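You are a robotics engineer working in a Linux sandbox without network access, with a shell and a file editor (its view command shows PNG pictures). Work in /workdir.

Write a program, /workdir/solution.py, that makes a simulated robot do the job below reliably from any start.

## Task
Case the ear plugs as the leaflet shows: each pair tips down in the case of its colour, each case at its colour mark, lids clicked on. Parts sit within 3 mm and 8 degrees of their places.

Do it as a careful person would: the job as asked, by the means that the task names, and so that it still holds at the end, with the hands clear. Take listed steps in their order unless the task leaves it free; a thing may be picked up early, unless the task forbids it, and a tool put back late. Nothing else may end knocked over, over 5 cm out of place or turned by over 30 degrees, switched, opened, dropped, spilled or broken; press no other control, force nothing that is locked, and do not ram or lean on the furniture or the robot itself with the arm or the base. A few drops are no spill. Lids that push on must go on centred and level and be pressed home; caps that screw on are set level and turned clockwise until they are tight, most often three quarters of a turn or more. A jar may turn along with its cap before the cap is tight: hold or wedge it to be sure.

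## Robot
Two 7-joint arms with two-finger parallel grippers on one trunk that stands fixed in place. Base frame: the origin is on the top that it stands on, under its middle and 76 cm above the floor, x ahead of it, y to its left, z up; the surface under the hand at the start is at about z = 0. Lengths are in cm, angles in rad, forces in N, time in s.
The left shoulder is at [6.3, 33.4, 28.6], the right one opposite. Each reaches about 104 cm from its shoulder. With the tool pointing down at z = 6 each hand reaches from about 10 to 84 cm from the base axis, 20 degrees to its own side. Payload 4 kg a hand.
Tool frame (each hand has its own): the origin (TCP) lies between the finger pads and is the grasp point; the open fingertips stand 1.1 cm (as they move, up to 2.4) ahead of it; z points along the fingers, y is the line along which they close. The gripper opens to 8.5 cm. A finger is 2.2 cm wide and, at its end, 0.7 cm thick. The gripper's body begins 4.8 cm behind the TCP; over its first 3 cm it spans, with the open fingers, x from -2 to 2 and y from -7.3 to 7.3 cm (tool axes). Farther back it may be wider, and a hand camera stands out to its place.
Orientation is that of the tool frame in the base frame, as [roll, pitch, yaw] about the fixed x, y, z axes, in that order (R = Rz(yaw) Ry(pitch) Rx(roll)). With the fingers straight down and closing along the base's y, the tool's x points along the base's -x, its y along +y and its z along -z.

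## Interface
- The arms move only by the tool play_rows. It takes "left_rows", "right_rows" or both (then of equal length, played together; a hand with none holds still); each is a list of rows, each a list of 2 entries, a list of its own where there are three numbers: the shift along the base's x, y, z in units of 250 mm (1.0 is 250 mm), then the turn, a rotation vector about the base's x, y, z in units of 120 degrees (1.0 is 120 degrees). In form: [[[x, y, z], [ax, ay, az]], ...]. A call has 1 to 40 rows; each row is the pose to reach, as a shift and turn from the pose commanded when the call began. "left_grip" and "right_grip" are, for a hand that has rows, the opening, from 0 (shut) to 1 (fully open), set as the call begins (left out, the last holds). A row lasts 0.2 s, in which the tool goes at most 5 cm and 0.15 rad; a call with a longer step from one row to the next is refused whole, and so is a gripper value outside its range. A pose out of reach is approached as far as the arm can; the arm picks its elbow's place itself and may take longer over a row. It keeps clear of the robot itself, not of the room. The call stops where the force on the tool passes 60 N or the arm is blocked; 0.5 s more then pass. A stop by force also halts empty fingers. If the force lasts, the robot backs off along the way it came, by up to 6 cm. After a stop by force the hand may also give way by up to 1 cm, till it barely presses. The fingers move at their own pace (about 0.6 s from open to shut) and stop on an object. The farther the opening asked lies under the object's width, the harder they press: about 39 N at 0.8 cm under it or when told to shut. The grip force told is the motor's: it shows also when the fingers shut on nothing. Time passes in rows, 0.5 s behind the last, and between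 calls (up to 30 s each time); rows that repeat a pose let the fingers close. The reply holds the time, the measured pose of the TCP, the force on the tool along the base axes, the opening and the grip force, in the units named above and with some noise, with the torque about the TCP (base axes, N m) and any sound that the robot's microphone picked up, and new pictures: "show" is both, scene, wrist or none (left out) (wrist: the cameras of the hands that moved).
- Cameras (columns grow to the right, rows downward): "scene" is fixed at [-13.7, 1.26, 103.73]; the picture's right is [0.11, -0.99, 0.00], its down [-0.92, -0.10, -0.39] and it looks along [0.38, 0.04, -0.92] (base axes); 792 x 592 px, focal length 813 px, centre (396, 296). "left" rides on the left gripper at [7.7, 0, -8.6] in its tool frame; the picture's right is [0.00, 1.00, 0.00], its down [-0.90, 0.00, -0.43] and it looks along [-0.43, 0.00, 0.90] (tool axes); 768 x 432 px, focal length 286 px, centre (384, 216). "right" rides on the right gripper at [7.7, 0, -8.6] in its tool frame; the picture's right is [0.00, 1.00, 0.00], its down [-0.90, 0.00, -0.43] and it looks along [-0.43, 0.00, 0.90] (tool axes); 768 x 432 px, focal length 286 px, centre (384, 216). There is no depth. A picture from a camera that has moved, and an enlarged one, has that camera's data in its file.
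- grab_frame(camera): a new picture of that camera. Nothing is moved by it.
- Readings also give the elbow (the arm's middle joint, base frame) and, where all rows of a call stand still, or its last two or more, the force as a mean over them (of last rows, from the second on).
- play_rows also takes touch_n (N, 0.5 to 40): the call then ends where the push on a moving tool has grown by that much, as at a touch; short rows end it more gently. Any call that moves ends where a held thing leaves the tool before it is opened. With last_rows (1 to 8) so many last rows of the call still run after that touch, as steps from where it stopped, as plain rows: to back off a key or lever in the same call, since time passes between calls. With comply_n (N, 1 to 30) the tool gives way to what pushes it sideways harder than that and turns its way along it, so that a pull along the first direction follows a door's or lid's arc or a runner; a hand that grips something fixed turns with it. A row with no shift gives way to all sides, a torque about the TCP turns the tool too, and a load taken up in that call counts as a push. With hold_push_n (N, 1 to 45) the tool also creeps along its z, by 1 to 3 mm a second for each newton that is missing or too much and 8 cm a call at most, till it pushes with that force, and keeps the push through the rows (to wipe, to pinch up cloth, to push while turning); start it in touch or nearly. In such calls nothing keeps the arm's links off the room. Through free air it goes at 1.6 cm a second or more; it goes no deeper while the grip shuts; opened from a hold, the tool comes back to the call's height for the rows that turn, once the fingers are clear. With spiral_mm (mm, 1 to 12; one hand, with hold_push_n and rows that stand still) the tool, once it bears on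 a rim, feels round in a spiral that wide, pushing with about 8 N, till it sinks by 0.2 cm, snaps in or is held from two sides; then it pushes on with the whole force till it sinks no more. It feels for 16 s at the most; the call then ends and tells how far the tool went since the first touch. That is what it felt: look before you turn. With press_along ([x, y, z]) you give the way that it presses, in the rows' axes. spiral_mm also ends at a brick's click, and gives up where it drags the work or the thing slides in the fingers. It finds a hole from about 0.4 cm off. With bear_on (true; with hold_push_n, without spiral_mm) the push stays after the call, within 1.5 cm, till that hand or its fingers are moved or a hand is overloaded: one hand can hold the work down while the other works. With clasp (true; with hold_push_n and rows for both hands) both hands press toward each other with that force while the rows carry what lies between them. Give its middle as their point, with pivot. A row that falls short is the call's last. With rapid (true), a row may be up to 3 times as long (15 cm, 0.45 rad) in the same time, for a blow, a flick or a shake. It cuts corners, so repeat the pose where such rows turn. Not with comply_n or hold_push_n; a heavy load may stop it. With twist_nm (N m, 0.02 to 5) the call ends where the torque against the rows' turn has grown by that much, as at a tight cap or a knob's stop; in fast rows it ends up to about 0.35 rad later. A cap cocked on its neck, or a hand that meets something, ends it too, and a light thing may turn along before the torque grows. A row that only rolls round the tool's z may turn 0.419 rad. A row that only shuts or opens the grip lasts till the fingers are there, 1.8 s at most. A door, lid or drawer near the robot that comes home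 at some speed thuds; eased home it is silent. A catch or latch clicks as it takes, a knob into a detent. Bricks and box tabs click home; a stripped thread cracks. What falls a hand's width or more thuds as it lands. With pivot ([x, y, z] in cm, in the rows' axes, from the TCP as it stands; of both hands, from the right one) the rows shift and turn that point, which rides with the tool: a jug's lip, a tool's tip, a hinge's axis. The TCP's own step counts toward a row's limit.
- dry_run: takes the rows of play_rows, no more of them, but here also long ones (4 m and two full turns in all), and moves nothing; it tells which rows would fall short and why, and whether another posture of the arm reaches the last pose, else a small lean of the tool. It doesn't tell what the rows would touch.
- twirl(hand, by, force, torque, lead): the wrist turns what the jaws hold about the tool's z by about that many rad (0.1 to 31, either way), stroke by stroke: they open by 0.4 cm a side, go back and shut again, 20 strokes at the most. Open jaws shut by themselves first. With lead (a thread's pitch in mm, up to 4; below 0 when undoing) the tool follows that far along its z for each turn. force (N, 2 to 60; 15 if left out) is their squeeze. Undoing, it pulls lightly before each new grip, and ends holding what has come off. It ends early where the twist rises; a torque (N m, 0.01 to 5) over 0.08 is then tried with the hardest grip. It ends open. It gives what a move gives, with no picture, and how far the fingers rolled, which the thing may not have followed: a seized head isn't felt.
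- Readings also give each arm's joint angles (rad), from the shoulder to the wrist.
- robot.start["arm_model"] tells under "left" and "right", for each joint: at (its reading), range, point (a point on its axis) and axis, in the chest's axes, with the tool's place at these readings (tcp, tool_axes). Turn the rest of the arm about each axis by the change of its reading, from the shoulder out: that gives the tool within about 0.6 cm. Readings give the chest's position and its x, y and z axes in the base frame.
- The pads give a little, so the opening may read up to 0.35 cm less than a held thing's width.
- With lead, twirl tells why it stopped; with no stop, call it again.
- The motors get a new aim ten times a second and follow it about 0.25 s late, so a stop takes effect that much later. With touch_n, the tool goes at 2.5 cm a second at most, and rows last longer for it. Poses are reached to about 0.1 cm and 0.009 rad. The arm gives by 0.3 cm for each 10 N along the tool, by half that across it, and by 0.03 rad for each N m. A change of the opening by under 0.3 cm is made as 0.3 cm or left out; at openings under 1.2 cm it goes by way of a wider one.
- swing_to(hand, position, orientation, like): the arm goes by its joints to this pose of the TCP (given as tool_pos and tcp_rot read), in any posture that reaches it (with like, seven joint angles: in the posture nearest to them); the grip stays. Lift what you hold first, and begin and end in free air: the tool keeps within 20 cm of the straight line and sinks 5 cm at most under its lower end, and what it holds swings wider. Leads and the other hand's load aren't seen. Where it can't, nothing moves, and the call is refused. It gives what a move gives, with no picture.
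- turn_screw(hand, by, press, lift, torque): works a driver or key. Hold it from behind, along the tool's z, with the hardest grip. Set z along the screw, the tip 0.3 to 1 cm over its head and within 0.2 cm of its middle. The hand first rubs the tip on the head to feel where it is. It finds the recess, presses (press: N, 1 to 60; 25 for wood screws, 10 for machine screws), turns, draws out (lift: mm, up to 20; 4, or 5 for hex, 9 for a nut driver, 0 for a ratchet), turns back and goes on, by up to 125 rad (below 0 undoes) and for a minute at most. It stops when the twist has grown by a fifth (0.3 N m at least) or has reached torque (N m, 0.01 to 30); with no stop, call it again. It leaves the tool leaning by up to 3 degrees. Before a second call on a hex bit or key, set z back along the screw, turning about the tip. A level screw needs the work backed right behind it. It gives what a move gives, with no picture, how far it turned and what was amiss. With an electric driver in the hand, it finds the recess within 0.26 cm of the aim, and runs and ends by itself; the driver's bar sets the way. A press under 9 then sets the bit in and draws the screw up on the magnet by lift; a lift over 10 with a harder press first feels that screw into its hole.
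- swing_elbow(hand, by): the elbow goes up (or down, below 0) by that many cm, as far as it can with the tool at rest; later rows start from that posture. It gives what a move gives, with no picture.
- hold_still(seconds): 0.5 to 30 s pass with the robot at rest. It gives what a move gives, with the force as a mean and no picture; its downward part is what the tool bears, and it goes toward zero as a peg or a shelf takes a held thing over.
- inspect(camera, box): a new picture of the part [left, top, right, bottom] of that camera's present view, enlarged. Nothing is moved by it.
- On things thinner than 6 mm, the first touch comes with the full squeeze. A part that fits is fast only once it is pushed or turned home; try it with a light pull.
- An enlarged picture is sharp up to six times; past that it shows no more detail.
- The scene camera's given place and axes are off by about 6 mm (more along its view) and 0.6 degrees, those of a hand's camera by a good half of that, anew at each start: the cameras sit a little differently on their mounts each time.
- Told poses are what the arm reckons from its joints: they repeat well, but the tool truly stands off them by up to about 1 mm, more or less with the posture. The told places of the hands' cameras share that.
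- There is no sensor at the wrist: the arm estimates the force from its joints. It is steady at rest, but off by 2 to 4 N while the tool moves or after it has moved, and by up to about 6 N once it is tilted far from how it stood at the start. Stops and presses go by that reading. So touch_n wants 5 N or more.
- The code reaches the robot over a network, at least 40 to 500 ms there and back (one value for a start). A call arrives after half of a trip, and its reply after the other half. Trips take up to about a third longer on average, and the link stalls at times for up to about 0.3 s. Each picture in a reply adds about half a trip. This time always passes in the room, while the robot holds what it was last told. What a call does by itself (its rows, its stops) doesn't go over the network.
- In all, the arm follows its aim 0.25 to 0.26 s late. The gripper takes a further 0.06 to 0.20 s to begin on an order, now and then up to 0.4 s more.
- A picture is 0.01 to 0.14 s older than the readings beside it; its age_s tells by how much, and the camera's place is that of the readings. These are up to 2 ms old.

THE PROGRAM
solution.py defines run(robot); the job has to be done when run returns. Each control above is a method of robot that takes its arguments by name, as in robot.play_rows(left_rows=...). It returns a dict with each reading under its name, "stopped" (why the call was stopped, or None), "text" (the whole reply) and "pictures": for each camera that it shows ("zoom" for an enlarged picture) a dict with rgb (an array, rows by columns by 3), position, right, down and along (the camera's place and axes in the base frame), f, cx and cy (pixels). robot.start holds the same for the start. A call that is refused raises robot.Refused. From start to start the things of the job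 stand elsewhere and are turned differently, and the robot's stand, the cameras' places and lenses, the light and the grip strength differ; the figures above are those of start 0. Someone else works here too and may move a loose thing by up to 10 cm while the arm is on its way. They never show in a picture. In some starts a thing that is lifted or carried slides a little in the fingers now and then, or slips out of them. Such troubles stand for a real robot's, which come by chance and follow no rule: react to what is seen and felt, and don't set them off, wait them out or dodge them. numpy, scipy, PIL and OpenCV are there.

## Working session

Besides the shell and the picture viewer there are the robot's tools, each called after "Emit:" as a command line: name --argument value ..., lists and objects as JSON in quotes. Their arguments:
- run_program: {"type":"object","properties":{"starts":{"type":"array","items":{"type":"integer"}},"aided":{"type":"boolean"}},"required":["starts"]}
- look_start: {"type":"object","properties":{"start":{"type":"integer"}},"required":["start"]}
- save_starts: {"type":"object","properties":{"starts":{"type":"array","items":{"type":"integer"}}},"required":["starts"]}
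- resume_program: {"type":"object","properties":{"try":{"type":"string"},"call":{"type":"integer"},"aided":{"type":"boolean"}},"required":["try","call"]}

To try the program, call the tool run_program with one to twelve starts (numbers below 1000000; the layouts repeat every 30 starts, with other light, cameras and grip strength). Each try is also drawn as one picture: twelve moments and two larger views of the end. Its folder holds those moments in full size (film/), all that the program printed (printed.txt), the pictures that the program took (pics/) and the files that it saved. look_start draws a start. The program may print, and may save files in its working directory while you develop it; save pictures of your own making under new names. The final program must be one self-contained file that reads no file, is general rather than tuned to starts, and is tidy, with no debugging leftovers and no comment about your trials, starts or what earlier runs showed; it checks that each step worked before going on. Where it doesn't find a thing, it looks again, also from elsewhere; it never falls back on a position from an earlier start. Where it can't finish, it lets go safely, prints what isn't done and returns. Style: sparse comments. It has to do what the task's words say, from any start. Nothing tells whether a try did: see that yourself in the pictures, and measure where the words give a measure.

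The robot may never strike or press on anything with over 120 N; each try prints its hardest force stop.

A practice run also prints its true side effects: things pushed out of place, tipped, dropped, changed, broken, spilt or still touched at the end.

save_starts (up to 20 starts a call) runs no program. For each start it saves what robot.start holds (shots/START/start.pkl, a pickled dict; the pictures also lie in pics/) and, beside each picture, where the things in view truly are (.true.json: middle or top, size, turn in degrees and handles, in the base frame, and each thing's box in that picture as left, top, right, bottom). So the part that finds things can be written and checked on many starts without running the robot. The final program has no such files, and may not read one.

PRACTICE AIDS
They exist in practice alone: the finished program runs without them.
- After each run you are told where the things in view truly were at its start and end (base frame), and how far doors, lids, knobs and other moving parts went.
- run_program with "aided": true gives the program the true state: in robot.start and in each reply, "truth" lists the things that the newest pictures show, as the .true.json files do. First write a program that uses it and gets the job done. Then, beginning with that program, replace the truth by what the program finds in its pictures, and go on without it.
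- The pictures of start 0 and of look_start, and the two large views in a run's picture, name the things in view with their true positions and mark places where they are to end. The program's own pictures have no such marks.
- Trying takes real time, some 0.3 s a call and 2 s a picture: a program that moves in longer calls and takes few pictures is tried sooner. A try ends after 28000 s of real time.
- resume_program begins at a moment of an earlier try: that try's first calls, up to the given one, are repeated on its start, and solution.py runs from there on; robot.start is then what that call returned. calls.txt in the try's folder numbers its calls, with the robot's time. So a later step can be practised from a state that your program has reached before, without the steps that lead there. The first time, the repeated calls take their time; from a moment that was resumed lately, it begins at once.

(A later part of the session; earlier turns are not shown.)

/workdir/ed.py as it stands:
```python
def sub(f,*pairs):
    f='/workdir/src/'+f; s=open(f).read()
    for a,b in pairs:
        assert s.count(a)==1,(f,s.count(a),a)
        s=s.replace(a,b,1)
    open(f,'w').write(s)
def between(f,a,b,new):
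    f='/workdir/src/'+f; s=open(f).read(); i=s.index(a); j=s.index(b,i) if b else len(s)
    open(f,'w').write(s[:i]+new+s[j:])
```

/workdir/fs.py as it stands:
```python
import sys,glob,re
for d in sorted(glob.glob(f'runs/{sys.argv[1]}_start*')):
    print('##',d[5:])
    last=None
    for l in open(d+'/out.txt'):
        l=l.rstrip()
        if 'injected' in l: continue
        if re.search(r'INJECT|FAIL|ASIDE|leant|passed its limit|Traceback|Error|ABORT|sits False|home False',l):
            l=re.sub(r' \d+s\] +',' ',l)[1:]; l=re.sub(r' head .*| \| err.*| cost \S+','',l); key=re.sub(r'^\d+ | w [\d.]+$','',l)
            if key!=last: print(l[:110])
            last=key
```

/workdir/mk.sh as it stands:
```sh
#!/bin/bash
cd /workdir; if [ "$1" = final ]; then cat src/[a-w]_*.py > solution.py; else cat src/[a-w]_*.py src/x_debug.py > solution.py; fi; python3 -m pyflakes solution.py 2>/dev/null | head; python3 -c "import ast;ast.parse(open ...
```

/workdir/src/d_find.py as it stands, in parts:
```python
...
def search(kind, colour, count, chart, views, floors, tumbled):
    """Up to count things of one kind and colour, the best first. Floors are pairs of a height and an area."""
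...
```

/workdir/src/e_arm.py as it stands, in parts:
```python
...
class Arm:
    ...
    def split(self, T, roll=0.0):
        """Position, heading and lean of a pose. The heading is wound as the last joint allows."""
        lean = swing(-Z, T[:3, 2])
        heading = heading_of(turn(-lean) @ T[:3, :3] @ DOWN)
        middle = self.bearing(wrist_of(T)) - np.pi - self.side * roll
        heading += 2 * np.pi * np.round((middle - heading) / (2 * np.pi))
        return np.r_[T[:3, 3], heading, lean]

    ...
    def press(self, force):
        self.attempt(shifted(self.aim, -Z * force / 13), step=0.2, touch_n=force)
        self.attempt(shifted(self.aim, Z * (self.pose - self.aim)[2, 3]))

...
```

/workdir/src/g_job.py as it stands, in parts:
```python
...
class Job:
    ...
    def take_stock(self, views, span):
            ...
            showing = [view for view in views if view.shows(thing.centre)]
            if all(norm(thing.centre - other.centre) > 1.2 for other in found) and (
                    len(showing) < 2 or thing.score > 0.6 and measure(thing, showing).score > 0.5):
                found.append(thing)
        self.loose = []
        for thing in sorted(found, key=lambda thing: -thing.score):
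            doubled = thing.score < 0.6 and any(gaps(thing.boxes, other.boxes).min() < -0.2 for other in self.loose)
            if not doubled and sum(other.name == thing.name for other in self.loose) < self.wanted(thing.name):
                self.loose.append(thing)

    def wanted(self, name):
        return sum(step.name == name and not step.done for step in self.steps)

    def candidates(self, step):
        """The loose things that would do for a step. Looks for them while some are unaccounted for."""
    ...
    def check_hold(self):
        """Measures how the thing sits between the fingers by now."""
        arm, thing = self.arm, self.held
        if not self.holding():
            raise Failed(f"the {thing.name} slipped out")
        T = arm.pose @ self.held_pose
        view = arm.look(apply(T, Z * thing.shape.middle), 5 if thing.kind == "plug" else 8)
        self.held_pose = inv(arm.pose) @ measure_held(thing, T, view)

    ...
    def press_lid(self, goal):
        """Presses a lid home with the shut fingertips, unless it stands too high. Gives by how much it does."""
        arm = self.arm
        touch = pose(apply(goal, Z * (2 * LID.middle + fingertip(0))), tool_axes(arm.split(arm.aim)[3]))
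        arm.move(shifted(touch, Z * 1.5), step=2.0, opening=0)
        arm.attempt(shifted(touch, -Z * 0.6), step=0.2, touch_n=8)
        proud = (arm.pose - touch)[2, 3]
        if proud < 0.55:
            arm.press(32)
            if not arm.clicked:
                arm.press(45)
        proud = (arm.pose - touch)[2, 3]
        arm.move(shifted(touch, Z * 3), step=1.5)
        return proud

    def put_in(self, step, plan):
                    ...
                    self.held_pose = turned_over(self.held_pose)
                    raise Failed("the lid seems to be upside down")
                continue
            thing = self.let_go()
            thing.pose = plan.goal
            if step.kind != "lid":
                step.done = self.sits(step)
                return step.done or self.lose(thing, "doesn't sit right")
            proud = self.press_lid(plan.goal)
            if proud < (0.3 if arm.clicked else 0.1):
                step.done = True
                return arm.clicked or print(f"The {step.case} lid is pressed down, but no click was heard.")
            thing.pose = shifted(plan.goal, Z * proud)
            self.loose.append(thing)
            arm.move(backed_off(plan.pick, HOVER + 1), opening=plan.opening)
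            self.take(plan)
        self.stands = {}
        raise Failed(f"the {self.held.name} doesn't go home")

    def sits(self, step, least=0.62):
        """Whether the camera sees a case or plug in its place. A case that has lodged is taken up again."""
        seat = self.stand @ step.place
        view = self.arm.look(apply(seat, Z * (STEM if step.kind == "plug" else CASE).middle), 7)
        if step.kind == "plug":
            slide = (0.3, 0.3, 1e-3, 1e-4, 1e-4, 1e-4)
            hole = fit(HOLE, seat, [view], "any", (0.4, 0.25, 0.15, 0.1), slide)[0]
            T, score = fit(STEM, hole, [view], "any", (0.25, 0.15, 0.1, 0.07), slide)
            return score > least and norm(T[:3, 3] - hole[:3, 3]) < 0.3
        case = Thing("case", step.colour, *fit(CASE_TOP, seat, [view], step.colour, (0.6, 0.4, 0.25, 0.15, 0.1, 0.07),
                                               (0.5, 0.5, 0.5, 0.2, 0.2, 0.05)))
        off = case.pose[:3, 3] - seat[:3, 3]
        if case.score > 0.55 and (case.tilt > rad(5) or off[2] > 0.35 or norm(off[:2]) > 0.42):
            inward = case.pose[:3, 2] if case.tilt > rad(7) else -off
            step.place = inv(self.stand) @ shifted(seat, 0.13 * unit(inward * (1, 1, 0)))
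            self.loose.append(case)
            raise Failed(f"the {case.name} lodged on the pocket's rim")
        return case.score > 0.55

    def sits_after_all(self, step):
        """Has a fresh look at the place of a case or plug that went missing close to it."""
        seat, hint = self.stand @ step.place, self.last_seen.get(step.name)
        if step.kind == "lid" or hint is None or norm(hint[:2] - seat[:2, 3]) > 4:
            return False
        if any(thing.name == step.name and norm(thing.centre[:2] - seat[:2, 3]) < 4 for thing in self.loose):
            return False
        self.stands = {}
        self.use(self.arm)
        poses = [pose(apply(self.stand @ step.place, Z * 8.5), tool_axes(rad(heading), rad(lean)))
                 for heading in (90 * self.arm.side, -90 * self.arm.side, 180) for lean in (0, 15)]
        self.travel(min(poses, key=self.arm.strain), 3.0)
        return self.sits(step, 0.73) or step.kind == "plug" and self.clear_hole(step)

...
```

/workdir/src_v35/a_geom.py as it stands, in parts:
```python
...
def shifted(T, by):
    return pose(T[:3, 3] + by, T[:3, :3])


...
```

Emit:
run_program --starts '[23,24,27,28,29]' --aided true

```text
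start 23: the program ran to its end; ended at 1068 s after 885 calls; force stops 0; side effects: none; picture: runs/046_start23/film.png
truly, at the start (base frame, cm): sample case middle [25.2, 33.0, 2.1], turned -83.0 degrees; sample ear plug middle [22.4, -25.9, 2.4], turned 110.0 degrees; sample ear plug middle [32.7, -19.0, 2.6], turned -90.0 degrees; sample case middle [32.4, 20.4, 2.1], turned -101.0 degrees; sample ear plug middle [29.0, -16.9, 2.4], turned -124.0 degrees; sample ear plug middle [31.2, -36.6, 0.6], turned -167.0 degrees; sample case middle [37.0, 30.2, 2.1], turned -79.0 degrees; sample ear plug middle [22.7, -29.5, 1.5], turned 137.0 degrees; sample ear plug middle [32.7, -23.2, 2.6], turned -90.0 degrees; sample case middle [20.0, 25.0, 2.0], turned 17.0 degrees; sample ear plug middle [22.9, -22.3, 2.4], turned 141.0 degrees; sample ear plug middle [37.8, -24.9, 2.4], turned 139.0 degrees; sample case lid middle [40.0, 16.6, 2.1], turned 96.0 degrees; sample case lid middle [40.3, 4.4, 2.1], turned -96.0 degrees; sample case lid middle [40.3, -4.4, 2.1], turned -87.0 degrees; sample case lid middle [40.3, -13.2, 2.1], turned -92.0 degrees
truly, at the end (base frame, cm): sample case middle [30.5, 9.3, 3.5], turned -90.0 degrees; sample ear plug middle [30.5, 8.2, 4.4], turned 63.0 degrees; sample ear plug middle [30.5, 10.5, 4.4], turned -92.0 degrees; sample case middle [30.5, 3.1, 3.5], turned -90.0 degrees; sample ear plug middle [30.4, 4.2, 4.4], turned -33.0 degrees; sample case middle [30.5, -3.1, 3.5], turned -90.0 degrees; sample ear plug middle [30.5, -1.9, 4.4], turned -165.0 degrees; sample ear plug middle [30.5, -4.2, 4.4], turned -74.0 degrees; sample case middle [30.5, -9.3, 3.5], turned 90.0 degrees; sample ear plug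 middle [30.5, -10.4, 4.4], turned -133.0 degrees; sample ear plug middle [30.4, -8.1, 4.4], turned 142.0 degrees; sample case lid middle [30.5, -3.1, 5.3], turned 90.0 degrees; sample case lid middle [30.6, 9.4, 5.4], turned -90.0 degrees; sample case lid middle [30.5, 3.1, 5.3], turned -90.0 degrees; sample case lid middle [30.5, -9.3, 5.3], turned -90.0 degrees; mobile phone middle [25.3, -65.5, 32.4], turned -112.0 degrees
truly, parts that move: right mouse button slides from 0 (shut) to 1 (open) mm: -0 at the start, -0 to -0 on the way, -0 at the end
red plug: injected
purple plug: injected
purple plug: the right arm didn't get there: stopped in row 4 (right hand): the held thing left the tool; the commanded pose is now the measured one
All done.

start 24: the program ran to its end; ended at 1525 s after 1058 calls; force stops 0; side effects: none; picture: runs/046_start24/film.png
truly, at the start (base frame, cm): sample case middle [18.1, 22.4, 2.1], turned -69.0 degrees; sample ear plug middle [17.9, -34.6, 2.4], turned 171.0 degrees; sample ear plug middle [33.6, -24.7, 2.4], turned 154.0 degrees; sample case middle [28.2, 12.6, 2.1], turned -111.0 degrees; sample ear plug middle [17.2, -22.0, 2.4], turned -43.0 degrees; sample ear plug middle [24.5, -37.9, 2.4], turned -51.0 degrees; sample case middle [24.9, 23.2, 2.1], turned -62.0 degrees; sample ear plug middle [20.8, -41.1, 1.5], turned 41.0 degrees; sample ear plug middle [27.7, -28.2, 2.6], turned -90.0 degrees; sample case middle [13.9, 10.2, 1.6], turned 94.0 degrees; sample ear plug middle [17.6, -26.9, 2.4], turned 2.0 degrees; sample ear plug middle [33.5, -33.1, 2.4], turned -104.0 degrees; sample case lid middle [35.3, 8.2, 2.1], turned -86.0 degrees; sample case lid middle [36.4, -0.1,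 2.1], turned 10.0 degrees; sample case lid middle [35.3, -9.4, 2.1], turned -87.0 degrees; sample case lid middle [39.0, -19.0, 2.1], turned -74.0 degrees
truly, at the end (base frame, cm): sample case middle [25.5, 4.2, 3.5], turned -90.0 degrees; sample ear plug middle [25.5, 3.1, 4.4], turned 79.0 degrees; sample ear plug middle [25.6, 5.4, 4.4], turned 161.0 degrees; sample case middle [25.5, -1.9, 3.5], turned -90.0 degrees; sample ear plug middle [25.5, -0.7, 4.4], turned 164.0 degrees; sample ear plug middle [25.5, -3.0, 4.4], turned -62.0 degrees; sample case middle [25.5, -8.2, 3.5], turned -90.0 degrees; sample ear plug middle [25.6, -9.3, 4.4], turned 64.0 degrees; sample ear plug middle [25.5, -7.0, 4.4], turned -98.0 degrees; sample case middle [25.6, -14.4, 3.5], turned 90.0 degrees; sample ear plug middle [25.6, -13.2, 4.4], turned -78.0 degrees; sample ear plug middle [25.6, -15.5, 4.4], turned -105.0 degrees; sample case lid middle [25.6, -8.2, 5.4], turned -90.0 degrees; sample case lid middle [25.6, -14.4, 5.3], turned 90.0 degrees; sample case lid middle [25.5, -1.9, 5.3], turned -90.0 degrees; sample case lid middle [25.5, 4.2, 5.3], turned -90.0 degrees
teal plug: injected
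teal plug: injected
teal plug: the teal plug wasn't caught
teal plug: the teal plug can't be got at
teal plug: the teal plug can't be got at
purple plug: injected
purple plug: injected
All done.

start 27: the program ran to its end; ended at 1614 s after 1194 calls; force stops 0; side effects: none; picture: runs/046_start27/film.png
truly, at the start (base frame, cm): sample case middle [14.2, 26.3, 1.8], turned 148.0 degrees; sample ear plug middle [21.3, -32.4, 2.6], turned -90.0 degrees; sample ear plug middle [24.1, -26.5, 2.4], turned -159.0 degrees; sample case middle [24.3, 12.6, 2.1], turned 84.0 degrees; sample ear plug middle [14.0, -20.8, 0.6], turned -94.0 degrees; sample ear plug middle [27.9, -40.8, 1.5], turned -86.0 degrees; sample case middle [27.6, 20.4, 2.1], turned -167.0 degrees; sample ear plug middle [14.6, -38.3, 1.5], turned -127.0 degrees; sample ear plug middle [27.7, -28.2, 2.6], turned -90.0 degrees; sample case middle [15.7, 15.1, 2.1], turned -30.0 degrees; sample ear plug middle [32.7, -33.9, 2.4], turned 93.0 degrees; sample case lid middle [35.3, 8.2, 2.1], turned -86.0 degrees; sample case lid middle [35.3, -0.6, 2.1], turned -96.0 degrees; sample case lid middle [35.3, -9.4, 2.1], turned -87.0 degrees; sample case lid middle [35.3, -18.2, 2.1], turned -92.0 degrees; sampler leaflet middle [51.0, 8.5, 13.3], turned -90.0 degrees
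truly, at the end (base frame, cm): sample case middle [25.5, 4.3, 3.5], turned 90.0 degrees; sample ear plug middle [25.5, 3.2, 4.4], turned -97.0 degrees; sample ear plug middle [25.5, 5.5, 4.4], turned 106.0 degrees; sample case middle [25.5, -1.9, 3.5], turned 90.0 degrees; sample ear plug middle [25.5, -3.0, 4.4], turned 165.0 degrees; sample ear plug middle [25.4, -0.7, 4.4], turned -77.0 degrees; sample case middle [25.5, -8.1, 3.5], turned -90.0 degrees; sample ear plug middle [25.6, -6.9, 4.4], turned -43.0 degrees; sample ear plug middle [25.6, -9.2, 4.4], turned -30.0 degrees; sample case middle [25.5, -14.3, 3.5], turned -90.0 degrees; sample ear plug middle [25.5, -15.5, 4.4], turned 98.0 degrees; sample ear plug middle [25.5, -13.2, 4.4], turned 113.0 degrees; sample case lid middle [25.5, -8.1, 5.3], turned -90.0 degrees; sample case lid middle [25.5, 4.3, 5.4], turned -90.0 degrees; sample case lid middle [25.5, -14.3, 5.3], turned -90.0 degrees; sample case lid middle [25.4, -1.9, 5.4], turned -90.0 degrees
truly, parts that move: right mouse button slides from 0 (shut) to 1 (open) mm: -0 at the start, -0 to -0 on the way, -0 at the end; mouse wheel turns from 0 (shut) to 360 (open) degrees: -0 at the start, -0 to -0 on the way, -0 at the end; left mouse button slides from 0 (shut) to 1 (open) mm: -0 at the start, -0 to -0 on the way, -0 at the end
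red plug: injected
purple plug: injected
purple plug: the purple plug lay askew on its case
purple plug: the purple plug doesn't go home
purple plug: the purple plug lay askew on its case
purple plug: the purple plug isn't where it seemed to be
purple plug: injected
white plug: injected
purple lid: the clear lid isn't where it was
All done.

start 28: the program ran to its end; ended at 893 s after 788 calls; force stops 0; side effects: none; picture: runs/046_start28/film.png
truly, at the start (base frame, cm): sample case middle [22.6, 35.6, 1.9], turned -25.0 degrees; sample ear plug middle [18.2, -25.0, 2.4], turned -107.0 degrees; sample ear plug middle [31.8, -20.7, 2.4], turned -147.0 degrees; sample case middle [33.0, 22.2, 2.1], turned 175.0 degrees; sample ear plug middle [18.4, -17.8, 2.4], turned -54.0 degrees; sample ear plug middle [27.0, -36.5, 0.6], turned -173.0 degrees; sample case middle [30.9, 32.5, 2.1], turned 106.0 degrees; sample ear plug middle [17.0, -35.7, 1.5], turned -165.0 degrees; sample ear plug middle [27.7, -23.2, 2.6], turned -90.0 degrees; sample case middle [14.2, 21.8, 1.7], turned 88.0 degrees; sample ear plug middle [21.3, -23.2, 2.6], turned -90.0 degrees; sample ear plug middle [33.6, -26.9, 2.4], turned 158.0 degrees; sample case lid middle [35.3, 13.2, 2.1], turned -86.0 degrees; sample case lid middle [35.3, 4.4, 2.1], turned -96.0 degrees; sample case lid middle [35.3, -4.4, 2.1], turned -87.0 degrees; sample case lid middle [35.3, -13.2, 2.1], turned -92.0 degrees
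truly, at the end (base frame, cm): sample case middle [25.5, 9.3, 3.5], turned -90.0 degrees; sample ear plug middle [25.4, 8.1, 4.4], turned -15.0 degrees; sample ear plug middle [25.5, 10.4, 4.4], turned -138.0 degrees; sample case middle [25.5, 3.1, 3.5], turned 90.0 degrees; sample ear plug middle [25.5, 4.3, 4.4], turned 37.0 degrees; sample ear plug middle [25.5, 1.9, 4.4], turned 45.0 degrees; sample case middle [25.5, -3.1, 3.5], turned 90.0 degrees; sample ear plug middle [25.5, -1.9, 4.4], turned 109.0 degrees; sample ear plug middle [25.5, -4.2, 4.4], turned -103.0 degrees; sample case middle [25.5, -9.3, 3.5], turned -90.0 degrees; sample ear plug middle [25.4, -8.1, 4.4], turned -82.0 degrees; sample ear plug middle [25.5, -10.4, 4.4], turned 143.0 degrees; sample case lid middle [25.5, -3.1, 5.3], turned -90.0 degrees; sample case lid middle [25.5, 9.3, 5.3], turned -90.0 degrees; sample case lid middle [25.5, 3.1, 5.3], turned -90.0 degrees; sample case lid middle [25.5, -9.3, 5.4], turned -90.0 degrees
white plug: injected
white plug: injected
white plug: injected
All done.

start 29: the program ran to its end; ended at 3263 s after 2926 calls; force stops 0; side effects: none; picture: runs/046_start29/film.png
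truly, at the start (base frame, cm): sample case middle [22.3, 26.6, 2.1], turned -177.0 degrees; sample ear plug middle [30.0, -27.1, 2.4], turned -178.0 degrees; sample ear plug middle [34.9, -16.4, 2.4], turned 95.0 degrees; sample case middle [34.7, 19.5, 2.1], turned -98.0 degrees; sample ear plug middle [26.3, -16.3, 2.4], turned 107.0 degrees; sample ear plug middle [38.3, -32.4, 2.4], turned 60.0 degrees; sample case middle [36.9, 33.0, 2.1], turned -121.0 degrees; sample ear plug middle [24.2, -30.6, 2.4], turned -165.0 degrees; sample ear plug middle [32.7, -23.2, 2.6], turned -90.0 degrees; sample case middle [28.0, 17.5, 2.1], turned 114.0 degrees; sample ear plug middle [19.5, -25.3, 1.5], turned -158.0 degrees; sample ear plug middle [32.7, -27.4, 2.6], turned -90.0 degrees; sample case lid middle [40.3, 13.2, 2.1], turned -86.0 degrees; sample case lid middle [40.3, 4.4, 2.1], turned -96.0 degrees; sample case lid middle [40.3, -4.4, 2.1], turned -87.0 degrees; sample case lid middle [40.3, -13.2, 2.1], turned -92.0 degrees
truly, at the end (base frame, cm): sample case middle [30.5, 9.6, 3.9], turned -90.0 degrees; sample ear plug middle [30.5, 10.9, 4.6], turned -86.0 degrees; sample ear plug middle [30.5, 8.7, 5.0], turned -39.0 degrees; sample case middle [30.5, 3.2, 3.5], turned -90.0 degrees; sample ear plug middle [30.7, 6.5, 4.9], turned -105.0 degrees; sample ear plug middle [30.5, 2.0, 4.4], turned 49.0 degrees; sample case middle [30.5, -3.0, 3.5], turned -90.0 degrees; sample ear plug middle [30.5, -4.2, 4.4], turned -74.0 degrees; sample ear plug middle [30.5, -1.9, 4.4], turned -86.0 degrees; sample case middle [30.5, -9.2, 3.5], turned 90.0 degrees; sample ear plug middle [30.4, -8.0, 4.4], turned -165.0 degrees; sample ear plug middle [30.5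, -10.4, 4.4], turned -103.0 degrees; sample case lid middle [30.5, -3.0, 5.3], turned -90.0 degrees; sample case lid middle [30.5, 9.9, 5.7], turned -90.0 degrees; sample case lid middle [30.5, 3.2, 5.3], turned -90.0 degrees; sample case lid middle [30.5, -9.2, 5.4], turned -90.0 degrees
teal plug: injected
teal plug: injected
teal plug: injected
purple plug: injected
teal lid: a move was refused: 45 is not a number from 0.5 to 40
teal lid: the clear lid doesn't go home
teal lid: the clear lid doesn't go home
teal lid: the clear lid doesn't go home
teal lid: the clear lid doesn't go home
teal lid: the clear lid doesn't go home
teal lid: the clear lid doesn't go home
teal lid: the clear lid doesn't go home
teal lid: the clear lid doesn't go home
teal lid: the clear lid isn't where it seemed to be
All done.
```

```bash
cd /workdir; python3 fs.py 046 | sed -n '/start24/,/start28/p'; sed -n '/== teal plug/,/== purple plug/p' runs/046_start29/out.txt | head -52| cut -c1-170
```

```text
## 046_start24
286 INJECT at [ 18.6 -15.4  10.4]
334 INJECT at [25.6 -9.4 10.5]
368 plan left ASIDE open 2.8 at [ 19.3 -15.3   2.1]
391 plan left ASIDE open 2.0 at [28.4 15.8  2.3]
508 plan right ASIDE open 2.7 at [25.2 -8.8  4.9]
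522 FAIL the teal plug wasn't caught w 2.67
555 FAIL the teal plug can't be got at w 8.53
607 plan left ASIDE open 2.7 at [25.3 -8.7  4.9]
716 INJECT at [ 24.3 -15.8  10.5]
763 INJECT at [25.5 -9.6 12.5]
798 sits False [-0.01 -0.14] purple plug [25.57 -6.9   4.4 ] tilt 0 sc 0.64
## 046_start27
261 INJECT at [25.8  3.1 10.7]
373 INJECT at [25.1 -7.5 10.7]
408 sits False [-0.03  0.08] purple plug [25.48 -6.9   4.4 ] tilt 0 sc 0.58
413 FAIL the purple plug lay askew on its case w 0.99
543 home False 2.12 off [ 0.04 -0.02]
551 home False 2.09 off [ 0.04 -0.03]
559 home False 2.12 off [ 0.03 -0.03]
560 FAIL the purple plug doesn't go home w 0.53
597 sits False [-0.03  0.14] purple plug [25.44 -6.87  4.4 ] tilt 0 sc 0.69
604 FAIL the purple plug lay askew on its case w 0.97
650 FAIL the purple plug isn't where it seemed to be w 2.09
679 plan right ASIDE open 2.7 at [19.1 22.3  1.3]
718 INJECT at [24.8 -6.9 10.3]
749 sits False [-0.04  0.19] purple plug [25.44 -9.18  4.4 ] tilt 0 sc 0.54
817 plan left ASIDE open 2.7 at [31.  -6.3  1.5]
928 INJECT at [ 21.2 -21.2  10.5]
1078 FAIL the clear lid isn't where it was w 4.75
## 046_start28
[282 308s] == teal plug
[285 308s]   plan left direct cost 1.2 open 2.0 at [ 38.4 -32.4   2.4] head -255>-270 lean 10>10
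[291 323s]   seen teal plug [ 38.37 -32.4    2.4 ] tilt 0 sc 0.96 | err [ 0.07  0.   -0.  ] ttilt 0 dyaw 0.0
[295 328s]   shut 0.52 [-1.1, 0.6, 1.1]
[298 333s]   INJECT at [32.1 -1.3 10.5]
[301 336s]   shut 0.0 [-1.6, 0.0, -1.3]
[301 336s]   FAIL injected w 0.0
[330 362s] cal left [2.934e+01 2.000e-02 3.100e+00] 0.81 [-0.01 -0.05  0.49] [ 0.008 -0.002 -0.007]
[333 366s]   sits False [ 0.08 -0.2 ] teal plug [30.54  1.97  4.4 ] tilt 0 sc 0.59 | err [-2.06  2.37  0.3 ] ttilt 58 dyaw 0.0
[337 371s]   shut 0.0 [-0.4, -0.3, 0.7]
[364 389s]   seen clear lid [40.34 13.16  2.09] tilt 0 sc 0.92 | err [ 0.04 -0.04 -0.01] ttilt 0 dyaw -0.1
[364 389s] stock pp0.90 cl0.88 wp0.85 pp0.84 tp0.81 tp0.81 cl0.78 cl0.77 wp0.75 cl0.71 leaflet [17.3 13.6]
[367 389s]   plan left direct cost 2.1 open 2.0 at [ 26.4 -16.3   2.4] head -270>-270 lean 0>0
[373 414s]   seen teal plug [ 26.36 -16.3    2.4 ] tilt 0 sc 0.91 | err [ 0.06 -0.   -0.  ] ttilt 0 dyaw 0.0
[377 418s]   shut 0.52 [1.1, -2.8, 1.0]
[380 422s]   INJECT at [30.   3.5 10.7]
[383 426s]   shut 0.0 [-1.6, -0.1, -0.7]
[383 426s]   FAIL injected w 0.0
[412 453s] cal left [2.934e+01 1.000e-02 3.100e+00] 0.84 [-0.01 -0.05  0.49] [ 0.008 -0.002 -0.007]
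[415 456s]   sits True [ 0.06 -0.04] teal plug [30.54  4.26  4.4 ] tilt 0 sc 0.73 | err [-0.46 -0.44 -0.8 ] ttilt 72 dyaw 0.0
[415 456s] == teal plug
[418 456s]   plan left ASIDE cost 8.8 open 3.7 at [32.7 -0.6  4.1] head -181>-180 lean 7>7
[425 493s]   seen teal plug [32.74 -0.42  4.14] tilt 61 sc 0.83 | err [ 0.14 -0.02  0.04] ttilt 58 dyaw 0.0
[429 497s]   shut 0.88 [0.7, -1.8, 2.9]
[433 502s]   held teal plug [33.61 21.06  5.27] tilt 57 sc 0.37 | err [ 0.21 -0.24 -0.13] ttilt 53 dyaw 0.0 moved [ 0.   -0.   -0.16] w 0.88
[436 506s]   lower short 0.01 off [0.03 0.02] stand [2.934e+01 1.000e-02]
[441 509s]   plan left direct cost 3.1 open 2.0 at [33.6 21.   1.9] head -225>-270 lean 11>50
[447 519s]   seen teal plug [33.43 21.7   1.5 ] tilt 80 sc 0.82 | err [ 0.13  0.   -0.  ] ttilt 79 dyaw 0.0
[447 519s]   replan
[479 566s] cal right [2.938e+01 2.000e-02 3.100e+00] 0.9 [-0.06  0.23  0.86] [-0.005 -0.003 -0.005]
[482 566s]   plan right direct cost 6.0 open 2.0 at [33.4 21.7  1.5] head -230>-225 lean 30>50
[491 577s]   seen teal plug [33.48 21.61  1.5 ] tilt 80 sc 0.81 | err [ 0.18 -0.09 -0.  ] ttilt 79 dyaw 0.0
[495 582s]   shut 0.52 [-1.3, 0.8, -0.7]
[498 586s]   INJECT at [32.5  2.1 10.3]
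[501 589s]   shut 0.0 [0.1, 0.1, -1.3]
[501 589s]   FAIL injected w 0.0
[529 612s] cal right [29.4 -0.   3.1] 0.9 [-0.06  0.23  0.86] [-0.005 -0.003 -0.005]
[532 615s]   sits False [-0.    0.26] teal plug [30.6   1.95  4.4 ] tilt 0 sc 0.47 | err [-0.3  -2.85 -0.8 ] ttilt 71 dyaw 0.0
[536 621s]   shut 0.0 [-1.4, -2.0, 0.5]
[563 639s]   seen purple plug [ 32.88 -23.23   2.44] tilt 4 sc 0.64 | err [ 0.18 -0.03 -0.16] ttilt 0 dyaw 0.0
[563 639s]   seen clear lid [ 40.39 -13.12   2.16] tilt 0 sc 0.72 | err [0.09 0.08 0.06] ttilt 0 dyaw 0.1
[563 639s] stock pp0.90 cl0.90 wp0.85 pp0.84 cl0.83 wp0.75 cl0.73 cl0.71 tp0.69 leaflet [17.3 13.6]
[566 639s]   plan right direct cost 5.8 open 2.0 at [36.2 -0.5  1.5] head -19>-225 lean 30>50
[574 654s]   seen teal plug [36.12 -0.45  1.5 ] tilt 80 sc 0.74 | err [0.02 0.05 0.  ] ttilt 79 dyaw 0.0
[578 660s]   shut 0.52 [-1.0, 0.4, -0.2]
[588 676s]   held teal plug [22.89  1.9   9.06] tilt 0 sc 0.51 | err [-0.01 -0.1  -0.04] ttilt 1 dyaw 0.0 moved [0.01 0.01 0.02] w 0.52
[589 676s]   stand unseen 0.52
[592 681s]   lower short 0.02 off [ 0.   -0.03] stand [29.4 -0. ]
[592 681s]   home True 0.02 off [ 0.   -0.03]
[595 684s]   sits True [-0.04 -0.02] teal plug [30.6   1.95  4.4 ] tilt 0 sc 0.88 | err [ 0.2  -0.05  0.  ] ttilt 0 dyaw 0.0
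[595 684s] == purple plug
```

```bash
cd /workdir; sed -n '/== red lid/,$p' runs/046_start29/out.txt | grep -v "stand \|plan \|seen " | head -60 | cut -c1-170
```

```text
[786 906s] == red lid
[813 933s] cal left [29.34  0.05  3.1 ] 0.78 [-0.01 -0.05  0.49] [ 0.008 -0.002 -0.007]
[826 943s]   shut 3.2 [-0.4, 0.3, -1.3]
[831 947s]   held clear lid [22.86  9.4   8.85] tilt 0 sc 0.98 | err [ 0.06 -0.    0.05] ttilt 0 dyaw -0.3 moved [ 0.03  0.   -0.01] w 3.2
[835 953s]     . play_rows [[0.1, -0.3, 0.0]] ["stopped in row 7 (left hand): the force on the tool changed by as much as was asked; the commanded pose now lies on the ro
[835 953s]   press 15 from z 7.41
[836 955s]     . play_rows [[0.0, -0.5, 1.5]] ["stopped in row 6 (left hand): the force on the tool changed by as much as was asked; the commanded pose now lies on the ro
[837 956s]   home True 0.07 off [ 0.03 -0.02]
[841 962s]     . play_rows [[-1.7, 1.6, 1.9]] ["stopped in row 10 (left hand): the force on the tool changed by as much as was asked; the commanded pose now lies on the r
[841 962s]   press 32 from z 8.92
[842 965s]     . play_rows [[-0.9, 0.5, 3.3]] ['heard: snap', "stopped in row 9 (left hand): the force on the tool changed by as much as was asked; the commanded pose now
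[844 967s]   pressed True -0.07
[844 967s] == teal lid
[857 976s]   shut 3.2 [-0.1, -0.8, 1.2]
[862 980s]   held clear lid [22.84  3.18  8.79] tilt 0 sc 0.93 | err [ 0.04 -0.02  0.09] ttilt 0 dyaw -0.3 moved [ 0.02  0.   -0.03] w 3.2
[866 986s]     . play_rows [[1.5, 3.3, 3.1]] ["stopped in row 5 (left hand): the force on the tool changed by as much as was asked; the commanded pose now lies on the row
[866 986s]   home False 0.82 off [0.16 0.15]
[871 989s]   held clear lid [22.86  3.19  8.78] tilt 1 sc 0.87 | err [ 0.06 -0.01  0.08] ttilt 0 dyaw -0.3 moved [0.   0.   0.03] w 3.2
[875 994s]     . play_rows [[-0.3, 2.6, 3.3]] ["stopped in row 4 (left hand): the force on the tool changed by as much as was asked; the commanded pose now lies on the ro
[875 994s]   press 15 from z 7.81
[876 996s]     . play_rows [[-0.3, 3.4, 3.1]] ["stopped in row 6 (left hand): the force on the tool changed by as much as was asked; the commanded pose now lies on the ro
[878 1014s]     . play_rows [[-6.6, 0.2, 9.1]] ['the left tool went since the first touch: [0.08, 0.75, -0.35]']
[878 1014s]   home True 0.21 off [0.11 0.68]
[882 1020s]     . play_rows [[-1.5, 1.6, 2.2]] ["stopped in row 9 (left hand): the force on the tool changed by as much as was asked; the commanded pose now lies on the r
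[882 1020s]   press 32 from z 9.24
[883 1023s]     . play_rows [[-0.3, 0.8, 2.9]] ["stopped in row 9 (left hand): the force on the tool changed by as much as was asked; the commanded pose now lies on the r
[884 1024s]   press 45 from z 9.22
[884 1024s]   FAIL a move was refused: 45 is not a number from 0.5 to 40 w 0.0
[918 1070s] cal right [ 2.941e+01 -1.000e-02  3.100e+00] 0.9 [-0.06  0.23  0.86] [-0.005 -0.003 -0.005]
[943 1085s] stock cl0.73 cl0.72 leaflet [17.2 13.6]
[977 1134s] cal left [2.936e+01 1.000e-02 3.100e+00] 0.84 [-0.01 -0.05  0.48] [ 0.008 -0.002 -0.007]
[1002 1150s] stock cl0.73 cl0.73 cl0.47 leaflet [17.3 13.6]
[1016 1163s]   shut 3.2 [-0.5, -0.3, 0.4]
[1021 1168s]   held clear lid [22.91  3.08  8.91] tilt 0 sc 0.91 | err [ 0.01 -0.02  0.11] ttilt 0 dyaw -0.2 moved [0.01 0.   0.06] w 3.2
[1024 1171s]     . play_rows [[-1.4, 0.3, -1.0]] ["stopped in row 4 (left hand): the force on the tool changed by as much as was asked; the commanded pose now lies on the
[1024 1171s]   home False 2.81 off [ 0.02 -0.1 ]
[1029 1174s]   held clear lid [22.92  3.09  8.79] tilt 0 sc 0.95 | err [ 0.02 -0.01  0.09] ttilt 0 dyaw -0.1 moved [ 0.03  0.   -0.03] w 3.2
[1032 1178s]     . play_rows [[-0.6, -0.6, 0.3]] ["stopped in row 4 (left hand): the force on the tool changed by as much as was asked; the commanded pose now lies on the
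[1032 1178s]   home False 2.80 off [-0.01 -0.1 ]
[1037 1181s]   held clear lid [22.86  3.08  8.84] tilt 0 sc 0.90 | err [ 0.06 -0.02  0.14] ttilt 0 dyaw -0.2 moved [0.01 0.   0.04] w 3.2
[1040 1184s]     . play_rows [[-1.0, 0.2, 1.3]] ["stopped in row 4 (left hand): the force on the tool changed by as much as was asked; the commanded pose now lies on the 
[1040 1184s]   home False 2.79 off [-0.01 -0.13]
[1041 1186s]   FAIL the clear lid doesn't go home w 3.2
[1044 1188s]   held clear lid [37.61 18.02  5.57] tilt 1 sc 0.93 | err [0.01 0.02 0.07] ttilt 1 dyaw -0.3 moved [-0.    0.   -0.05] w 3.2
[1083 1242s] cal right [2.941e+01 1.000e-02 3.100e+00] 0.89 [-0.06  0.23  0.86] [-0.005 -0.003 -0.005]
[1108 1257s] stock cl0.79 cl0.73 leaflet [17.2 13.6]
[1140 1304s] cal left [29.36  0.03  3.1 ] 0.84 [-0.01 -0.04  0.49] [ 0.008 -0.002 -0.007]
[1166 1321s] stock cl0.79 cl0.65 leaflet [17.3 13.6]
[1181 1338s]   shut 3.2 [-1.2, -0.2, 1.0]
[1186 1343s]   held clear lid [22.89  3.15  8.88] tilt 0 sc 0.84 | err [-0.01  0.05  0.08] ttilt 0 dyaw -0.1 moved [0. 0. 0.] w 3.2
[1189 1346s]     . play_rows [[-2.5, 1.0, 0.7]] ["stopped in row 4 (left hand): the force on the tool changed by as much as was asked; the commanded pose now lies on the 
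[1189 1346s]   home False 2.75 off [ 0.   -0.06]
[1194 1349s]   held clear lid [22.85  3.15  8.86] tilt 0 sc 0.83 | err [0.05 0.05 0.06] ttilt 0 dyaw -0.1 moved [ 0.02  0.   -0.  ] w 3.2
[1197 1352s]     . play_rows [[-1.4, -0.8, 0.2]] ["stopped in row 4 (left hand): the force on the tool changed by as much as was asked; the commanded pose now lies on the
[1197 1352s]   home False 2.70 off [ 0.02 -0.08]
[1202 1356s]   held clear lid [22.84  3.17  8.91] tilt 0 sc 0.83 | err [0.04 0.07 0.11] ttilt 0 dyaw -0.1 moved [-0.    0.    0.03] w 3.2
[1205 1359s]     . play_rows [[-0.6, -0.2, -0.5]] ["stopped in row 4 (left hand): the force on the tool changed by as much as was asked; the commanded pose now lies on th
[1205 1359s]   home False 2.75 off [ 0.05 -0.04]
[1206 1361s]   FAIL the clear lid doesn't go home w 3.2
[1209 1363s]   held clear lid [37.59 18.07  5.59] tilt 1 sc 0.81 | err [-0.01  0.07  0.09] ttilt 0 dyaw -0.2 moved [ 0.  0. -0.] w 3.2
```

```bash
cd /workdir; cat > t26.py <<'E'
import glob,re,numpy as np,collections
D=collections.defaultdict(list)
for f in sorted(glob.glob('runs/0[34]*/out.txt')):
    prev=''
    for l in open(f):
        m=re.search(r'sits (\w+) \[(.*?)\] (\w+) plug .* sc (\S+) \| err \[(.*?)\] ttilt (\d+)',l)
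        if m:
            e=np.array(m[5].split(),float); ok=abs(e).max()<.35 and int(m[6])<10
            D['fresh' if 'home' not in prev else 'normal',ok].append((float(m[4]),m[3],f[5:-8],l.split()[0][1:]))
        prev=l
for k,v in D.items():
    v.sort(); s=np.array([x[0] for x in v]); print(k,len(v),np.percentile(s,[0,1,5,25,50,75,100]).round(2)); print('   ',v[:8] if k[1] else v[-8:])
E
python3 t26.py
```

```text
('normal', True) 372 [0.74 0.78 0.83 0.89 0.92 0.94 0.99]
    [(0.74, 'red', '031_start9', '362'), (0.76, 'white', '031_start9', '793'), (0.77, 'teal', '032_start41', '988'), (0.78, 'purple', '046_start29', '623'), (0.78, 'teal', '035_start42', '298'), (0.78, 'white', '035_start47', '544'), (0.78, 'white', '035_start47', '569'), (0.78, 'white', '035_start97', '452')]
('fresh', np.False_) 32 [0.44 0.45 0.49 0.55 0.6  0.61 0.73]
    [(0.62, 'purple', '033_start76', '833'), (0.62, 'teal', '032_start54', '629'), (0.63, 'purple', '045_start24', '727'), (0.63, 'teal', '032_start41', '1199'), (0.64, 'purple', '045_start25', '602'), (0.64, 'purple', '046_start24', '798'), (0.69, 'purple', '046_start27', '597'), (0.73, 'teal', '046_start29', '415')]
('normal', np.False_) 3 [0.35 0.36 0.38 0.52 0.68 0.76 0.84]
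    [(0.35, 'teal', '032_start41', '1173'), (0.68, 'white', '032_start41', '1068'), (0.84, 'teal', '032_start46', '698')]
('fresh', True) 13 [0.83 0.83 0.84 0.89 0.9  0.94 0.96]
    [(0.83, 'purple', '046_start23', '553'), (0.85, 'red', '032_start54', '553'), (0.87, 'white', '032_start54', '2037'), (0.89, 'purple', '032_start54', '1848'), (0.89, 'white', '032_start54', '2067'), (0.89, 'white', '033_start84', '592'), (0.9, 'white', '033_start67', '676'), (0.92, 'white', '046_start28', '645')]
```

```bash
cd /workdir; python3 - <<'E'
from ed import *
sub('g_job.py',('least=0.62','least=0.72'),('self.sits(step, 0.73)','self.sits(step, 0.82)'),('arm.press(45)','arm.press(40)'),
('''            proud = self.press_lid(plan.goal)
            if proud < (0.3 if arm.clicked else 0.1):
                step.done = True
''','''            self.loose.append(thing)
            proud = self.press_lid(plan.goal)
            if proud < (0.3 if arm.clicked else 0.1):
                self.loose.remove(thing)
                step.done = True
'''),('''            thing.pose = shifted(plan.goal, Z * proud)
            self.loose.append(thing)
''','''            thing.pose = shifted(plan.goal, Z * proud)
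'''))
import glob,re,collections
c=collections.Counter(); n=0
for f in sorted(glob.glob('runs/0[234]*/out.txt')):
    n+=1; step=''; prev=''
    for l in open(f):
        if '] ==' in l: step=l.split()[-1]
        if 'FAIL' in l and ('left the tool' in l or 'slipped out' in l): c[step,'lift' if 'shut' in prev else 'later']+=1
        if ' . ' not in l: prev=l
print(n,c)
E
grep -n "touch_n\|hold_push_n\|spiral" src/[a-w]*.py | cut -c1-150; grep -h "press 4[05]\|pressed False" runs/0[234]*/out.txt | wc -l;  grep -h "pressed True" runs/0[234]*/out.txt | wc -l; grep "pressed False" runs/0[34]*/out.txt | cut -c1-100 | head -20
```

```text
82 Counter({('plug', 'lift'): 18, ('plug', 'later'): 11, ('lid', 'later'): 1, ('lid', 'lift'): 1})
src/e_arm.py:101:            self.aim = poses[-1] if arrived and "hold_push_n" not in options else self.pose
src/e_arm.py:154:        self.play([self.aim] * 3, hold_push_n=force, spiral_mm=3, press_along=[0, 0, -1])
src/e_arm.py:157:        self.attempt(shifted(self.aim, -Z * force / 13), step=0.2, touch_n=force)
src/g_job.py:376:        arm.attempt(backed_off(pick, 0.6), pick, step=0.45, touch_n=8)
src/g_job.py:421:        if arm.attempt(shifted(place, Z * 1.0), step=0.5, touch_n=8):
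src/g_job.py:422:            arm.attempt(shifted(place, -Z * past), step=0.2, touch_n=8)
src/g_job.py:448:        arm.attempt(shifted(touch, -Z * 0.6), step=0.2, touch_n=8)
src/g_job.py:528:        if arm.attempt(T, step=0.45, touch_n=8):
src/g_job.py:564:                arm.attempt(shifted(arm.aim, -Z * arm.aim[2, 3]), step=0.5, touch_n=7)
1
231
```

```bash
cd /workdir; sed -i "s/^FAULTS=.*/FAULTS={'plug':0.3,'case':0.15,'lid':0.3}/" src/x_debug.py; ./mk.sh; rm -rf runs/*/pics
```

```text
1726 solution.py
```

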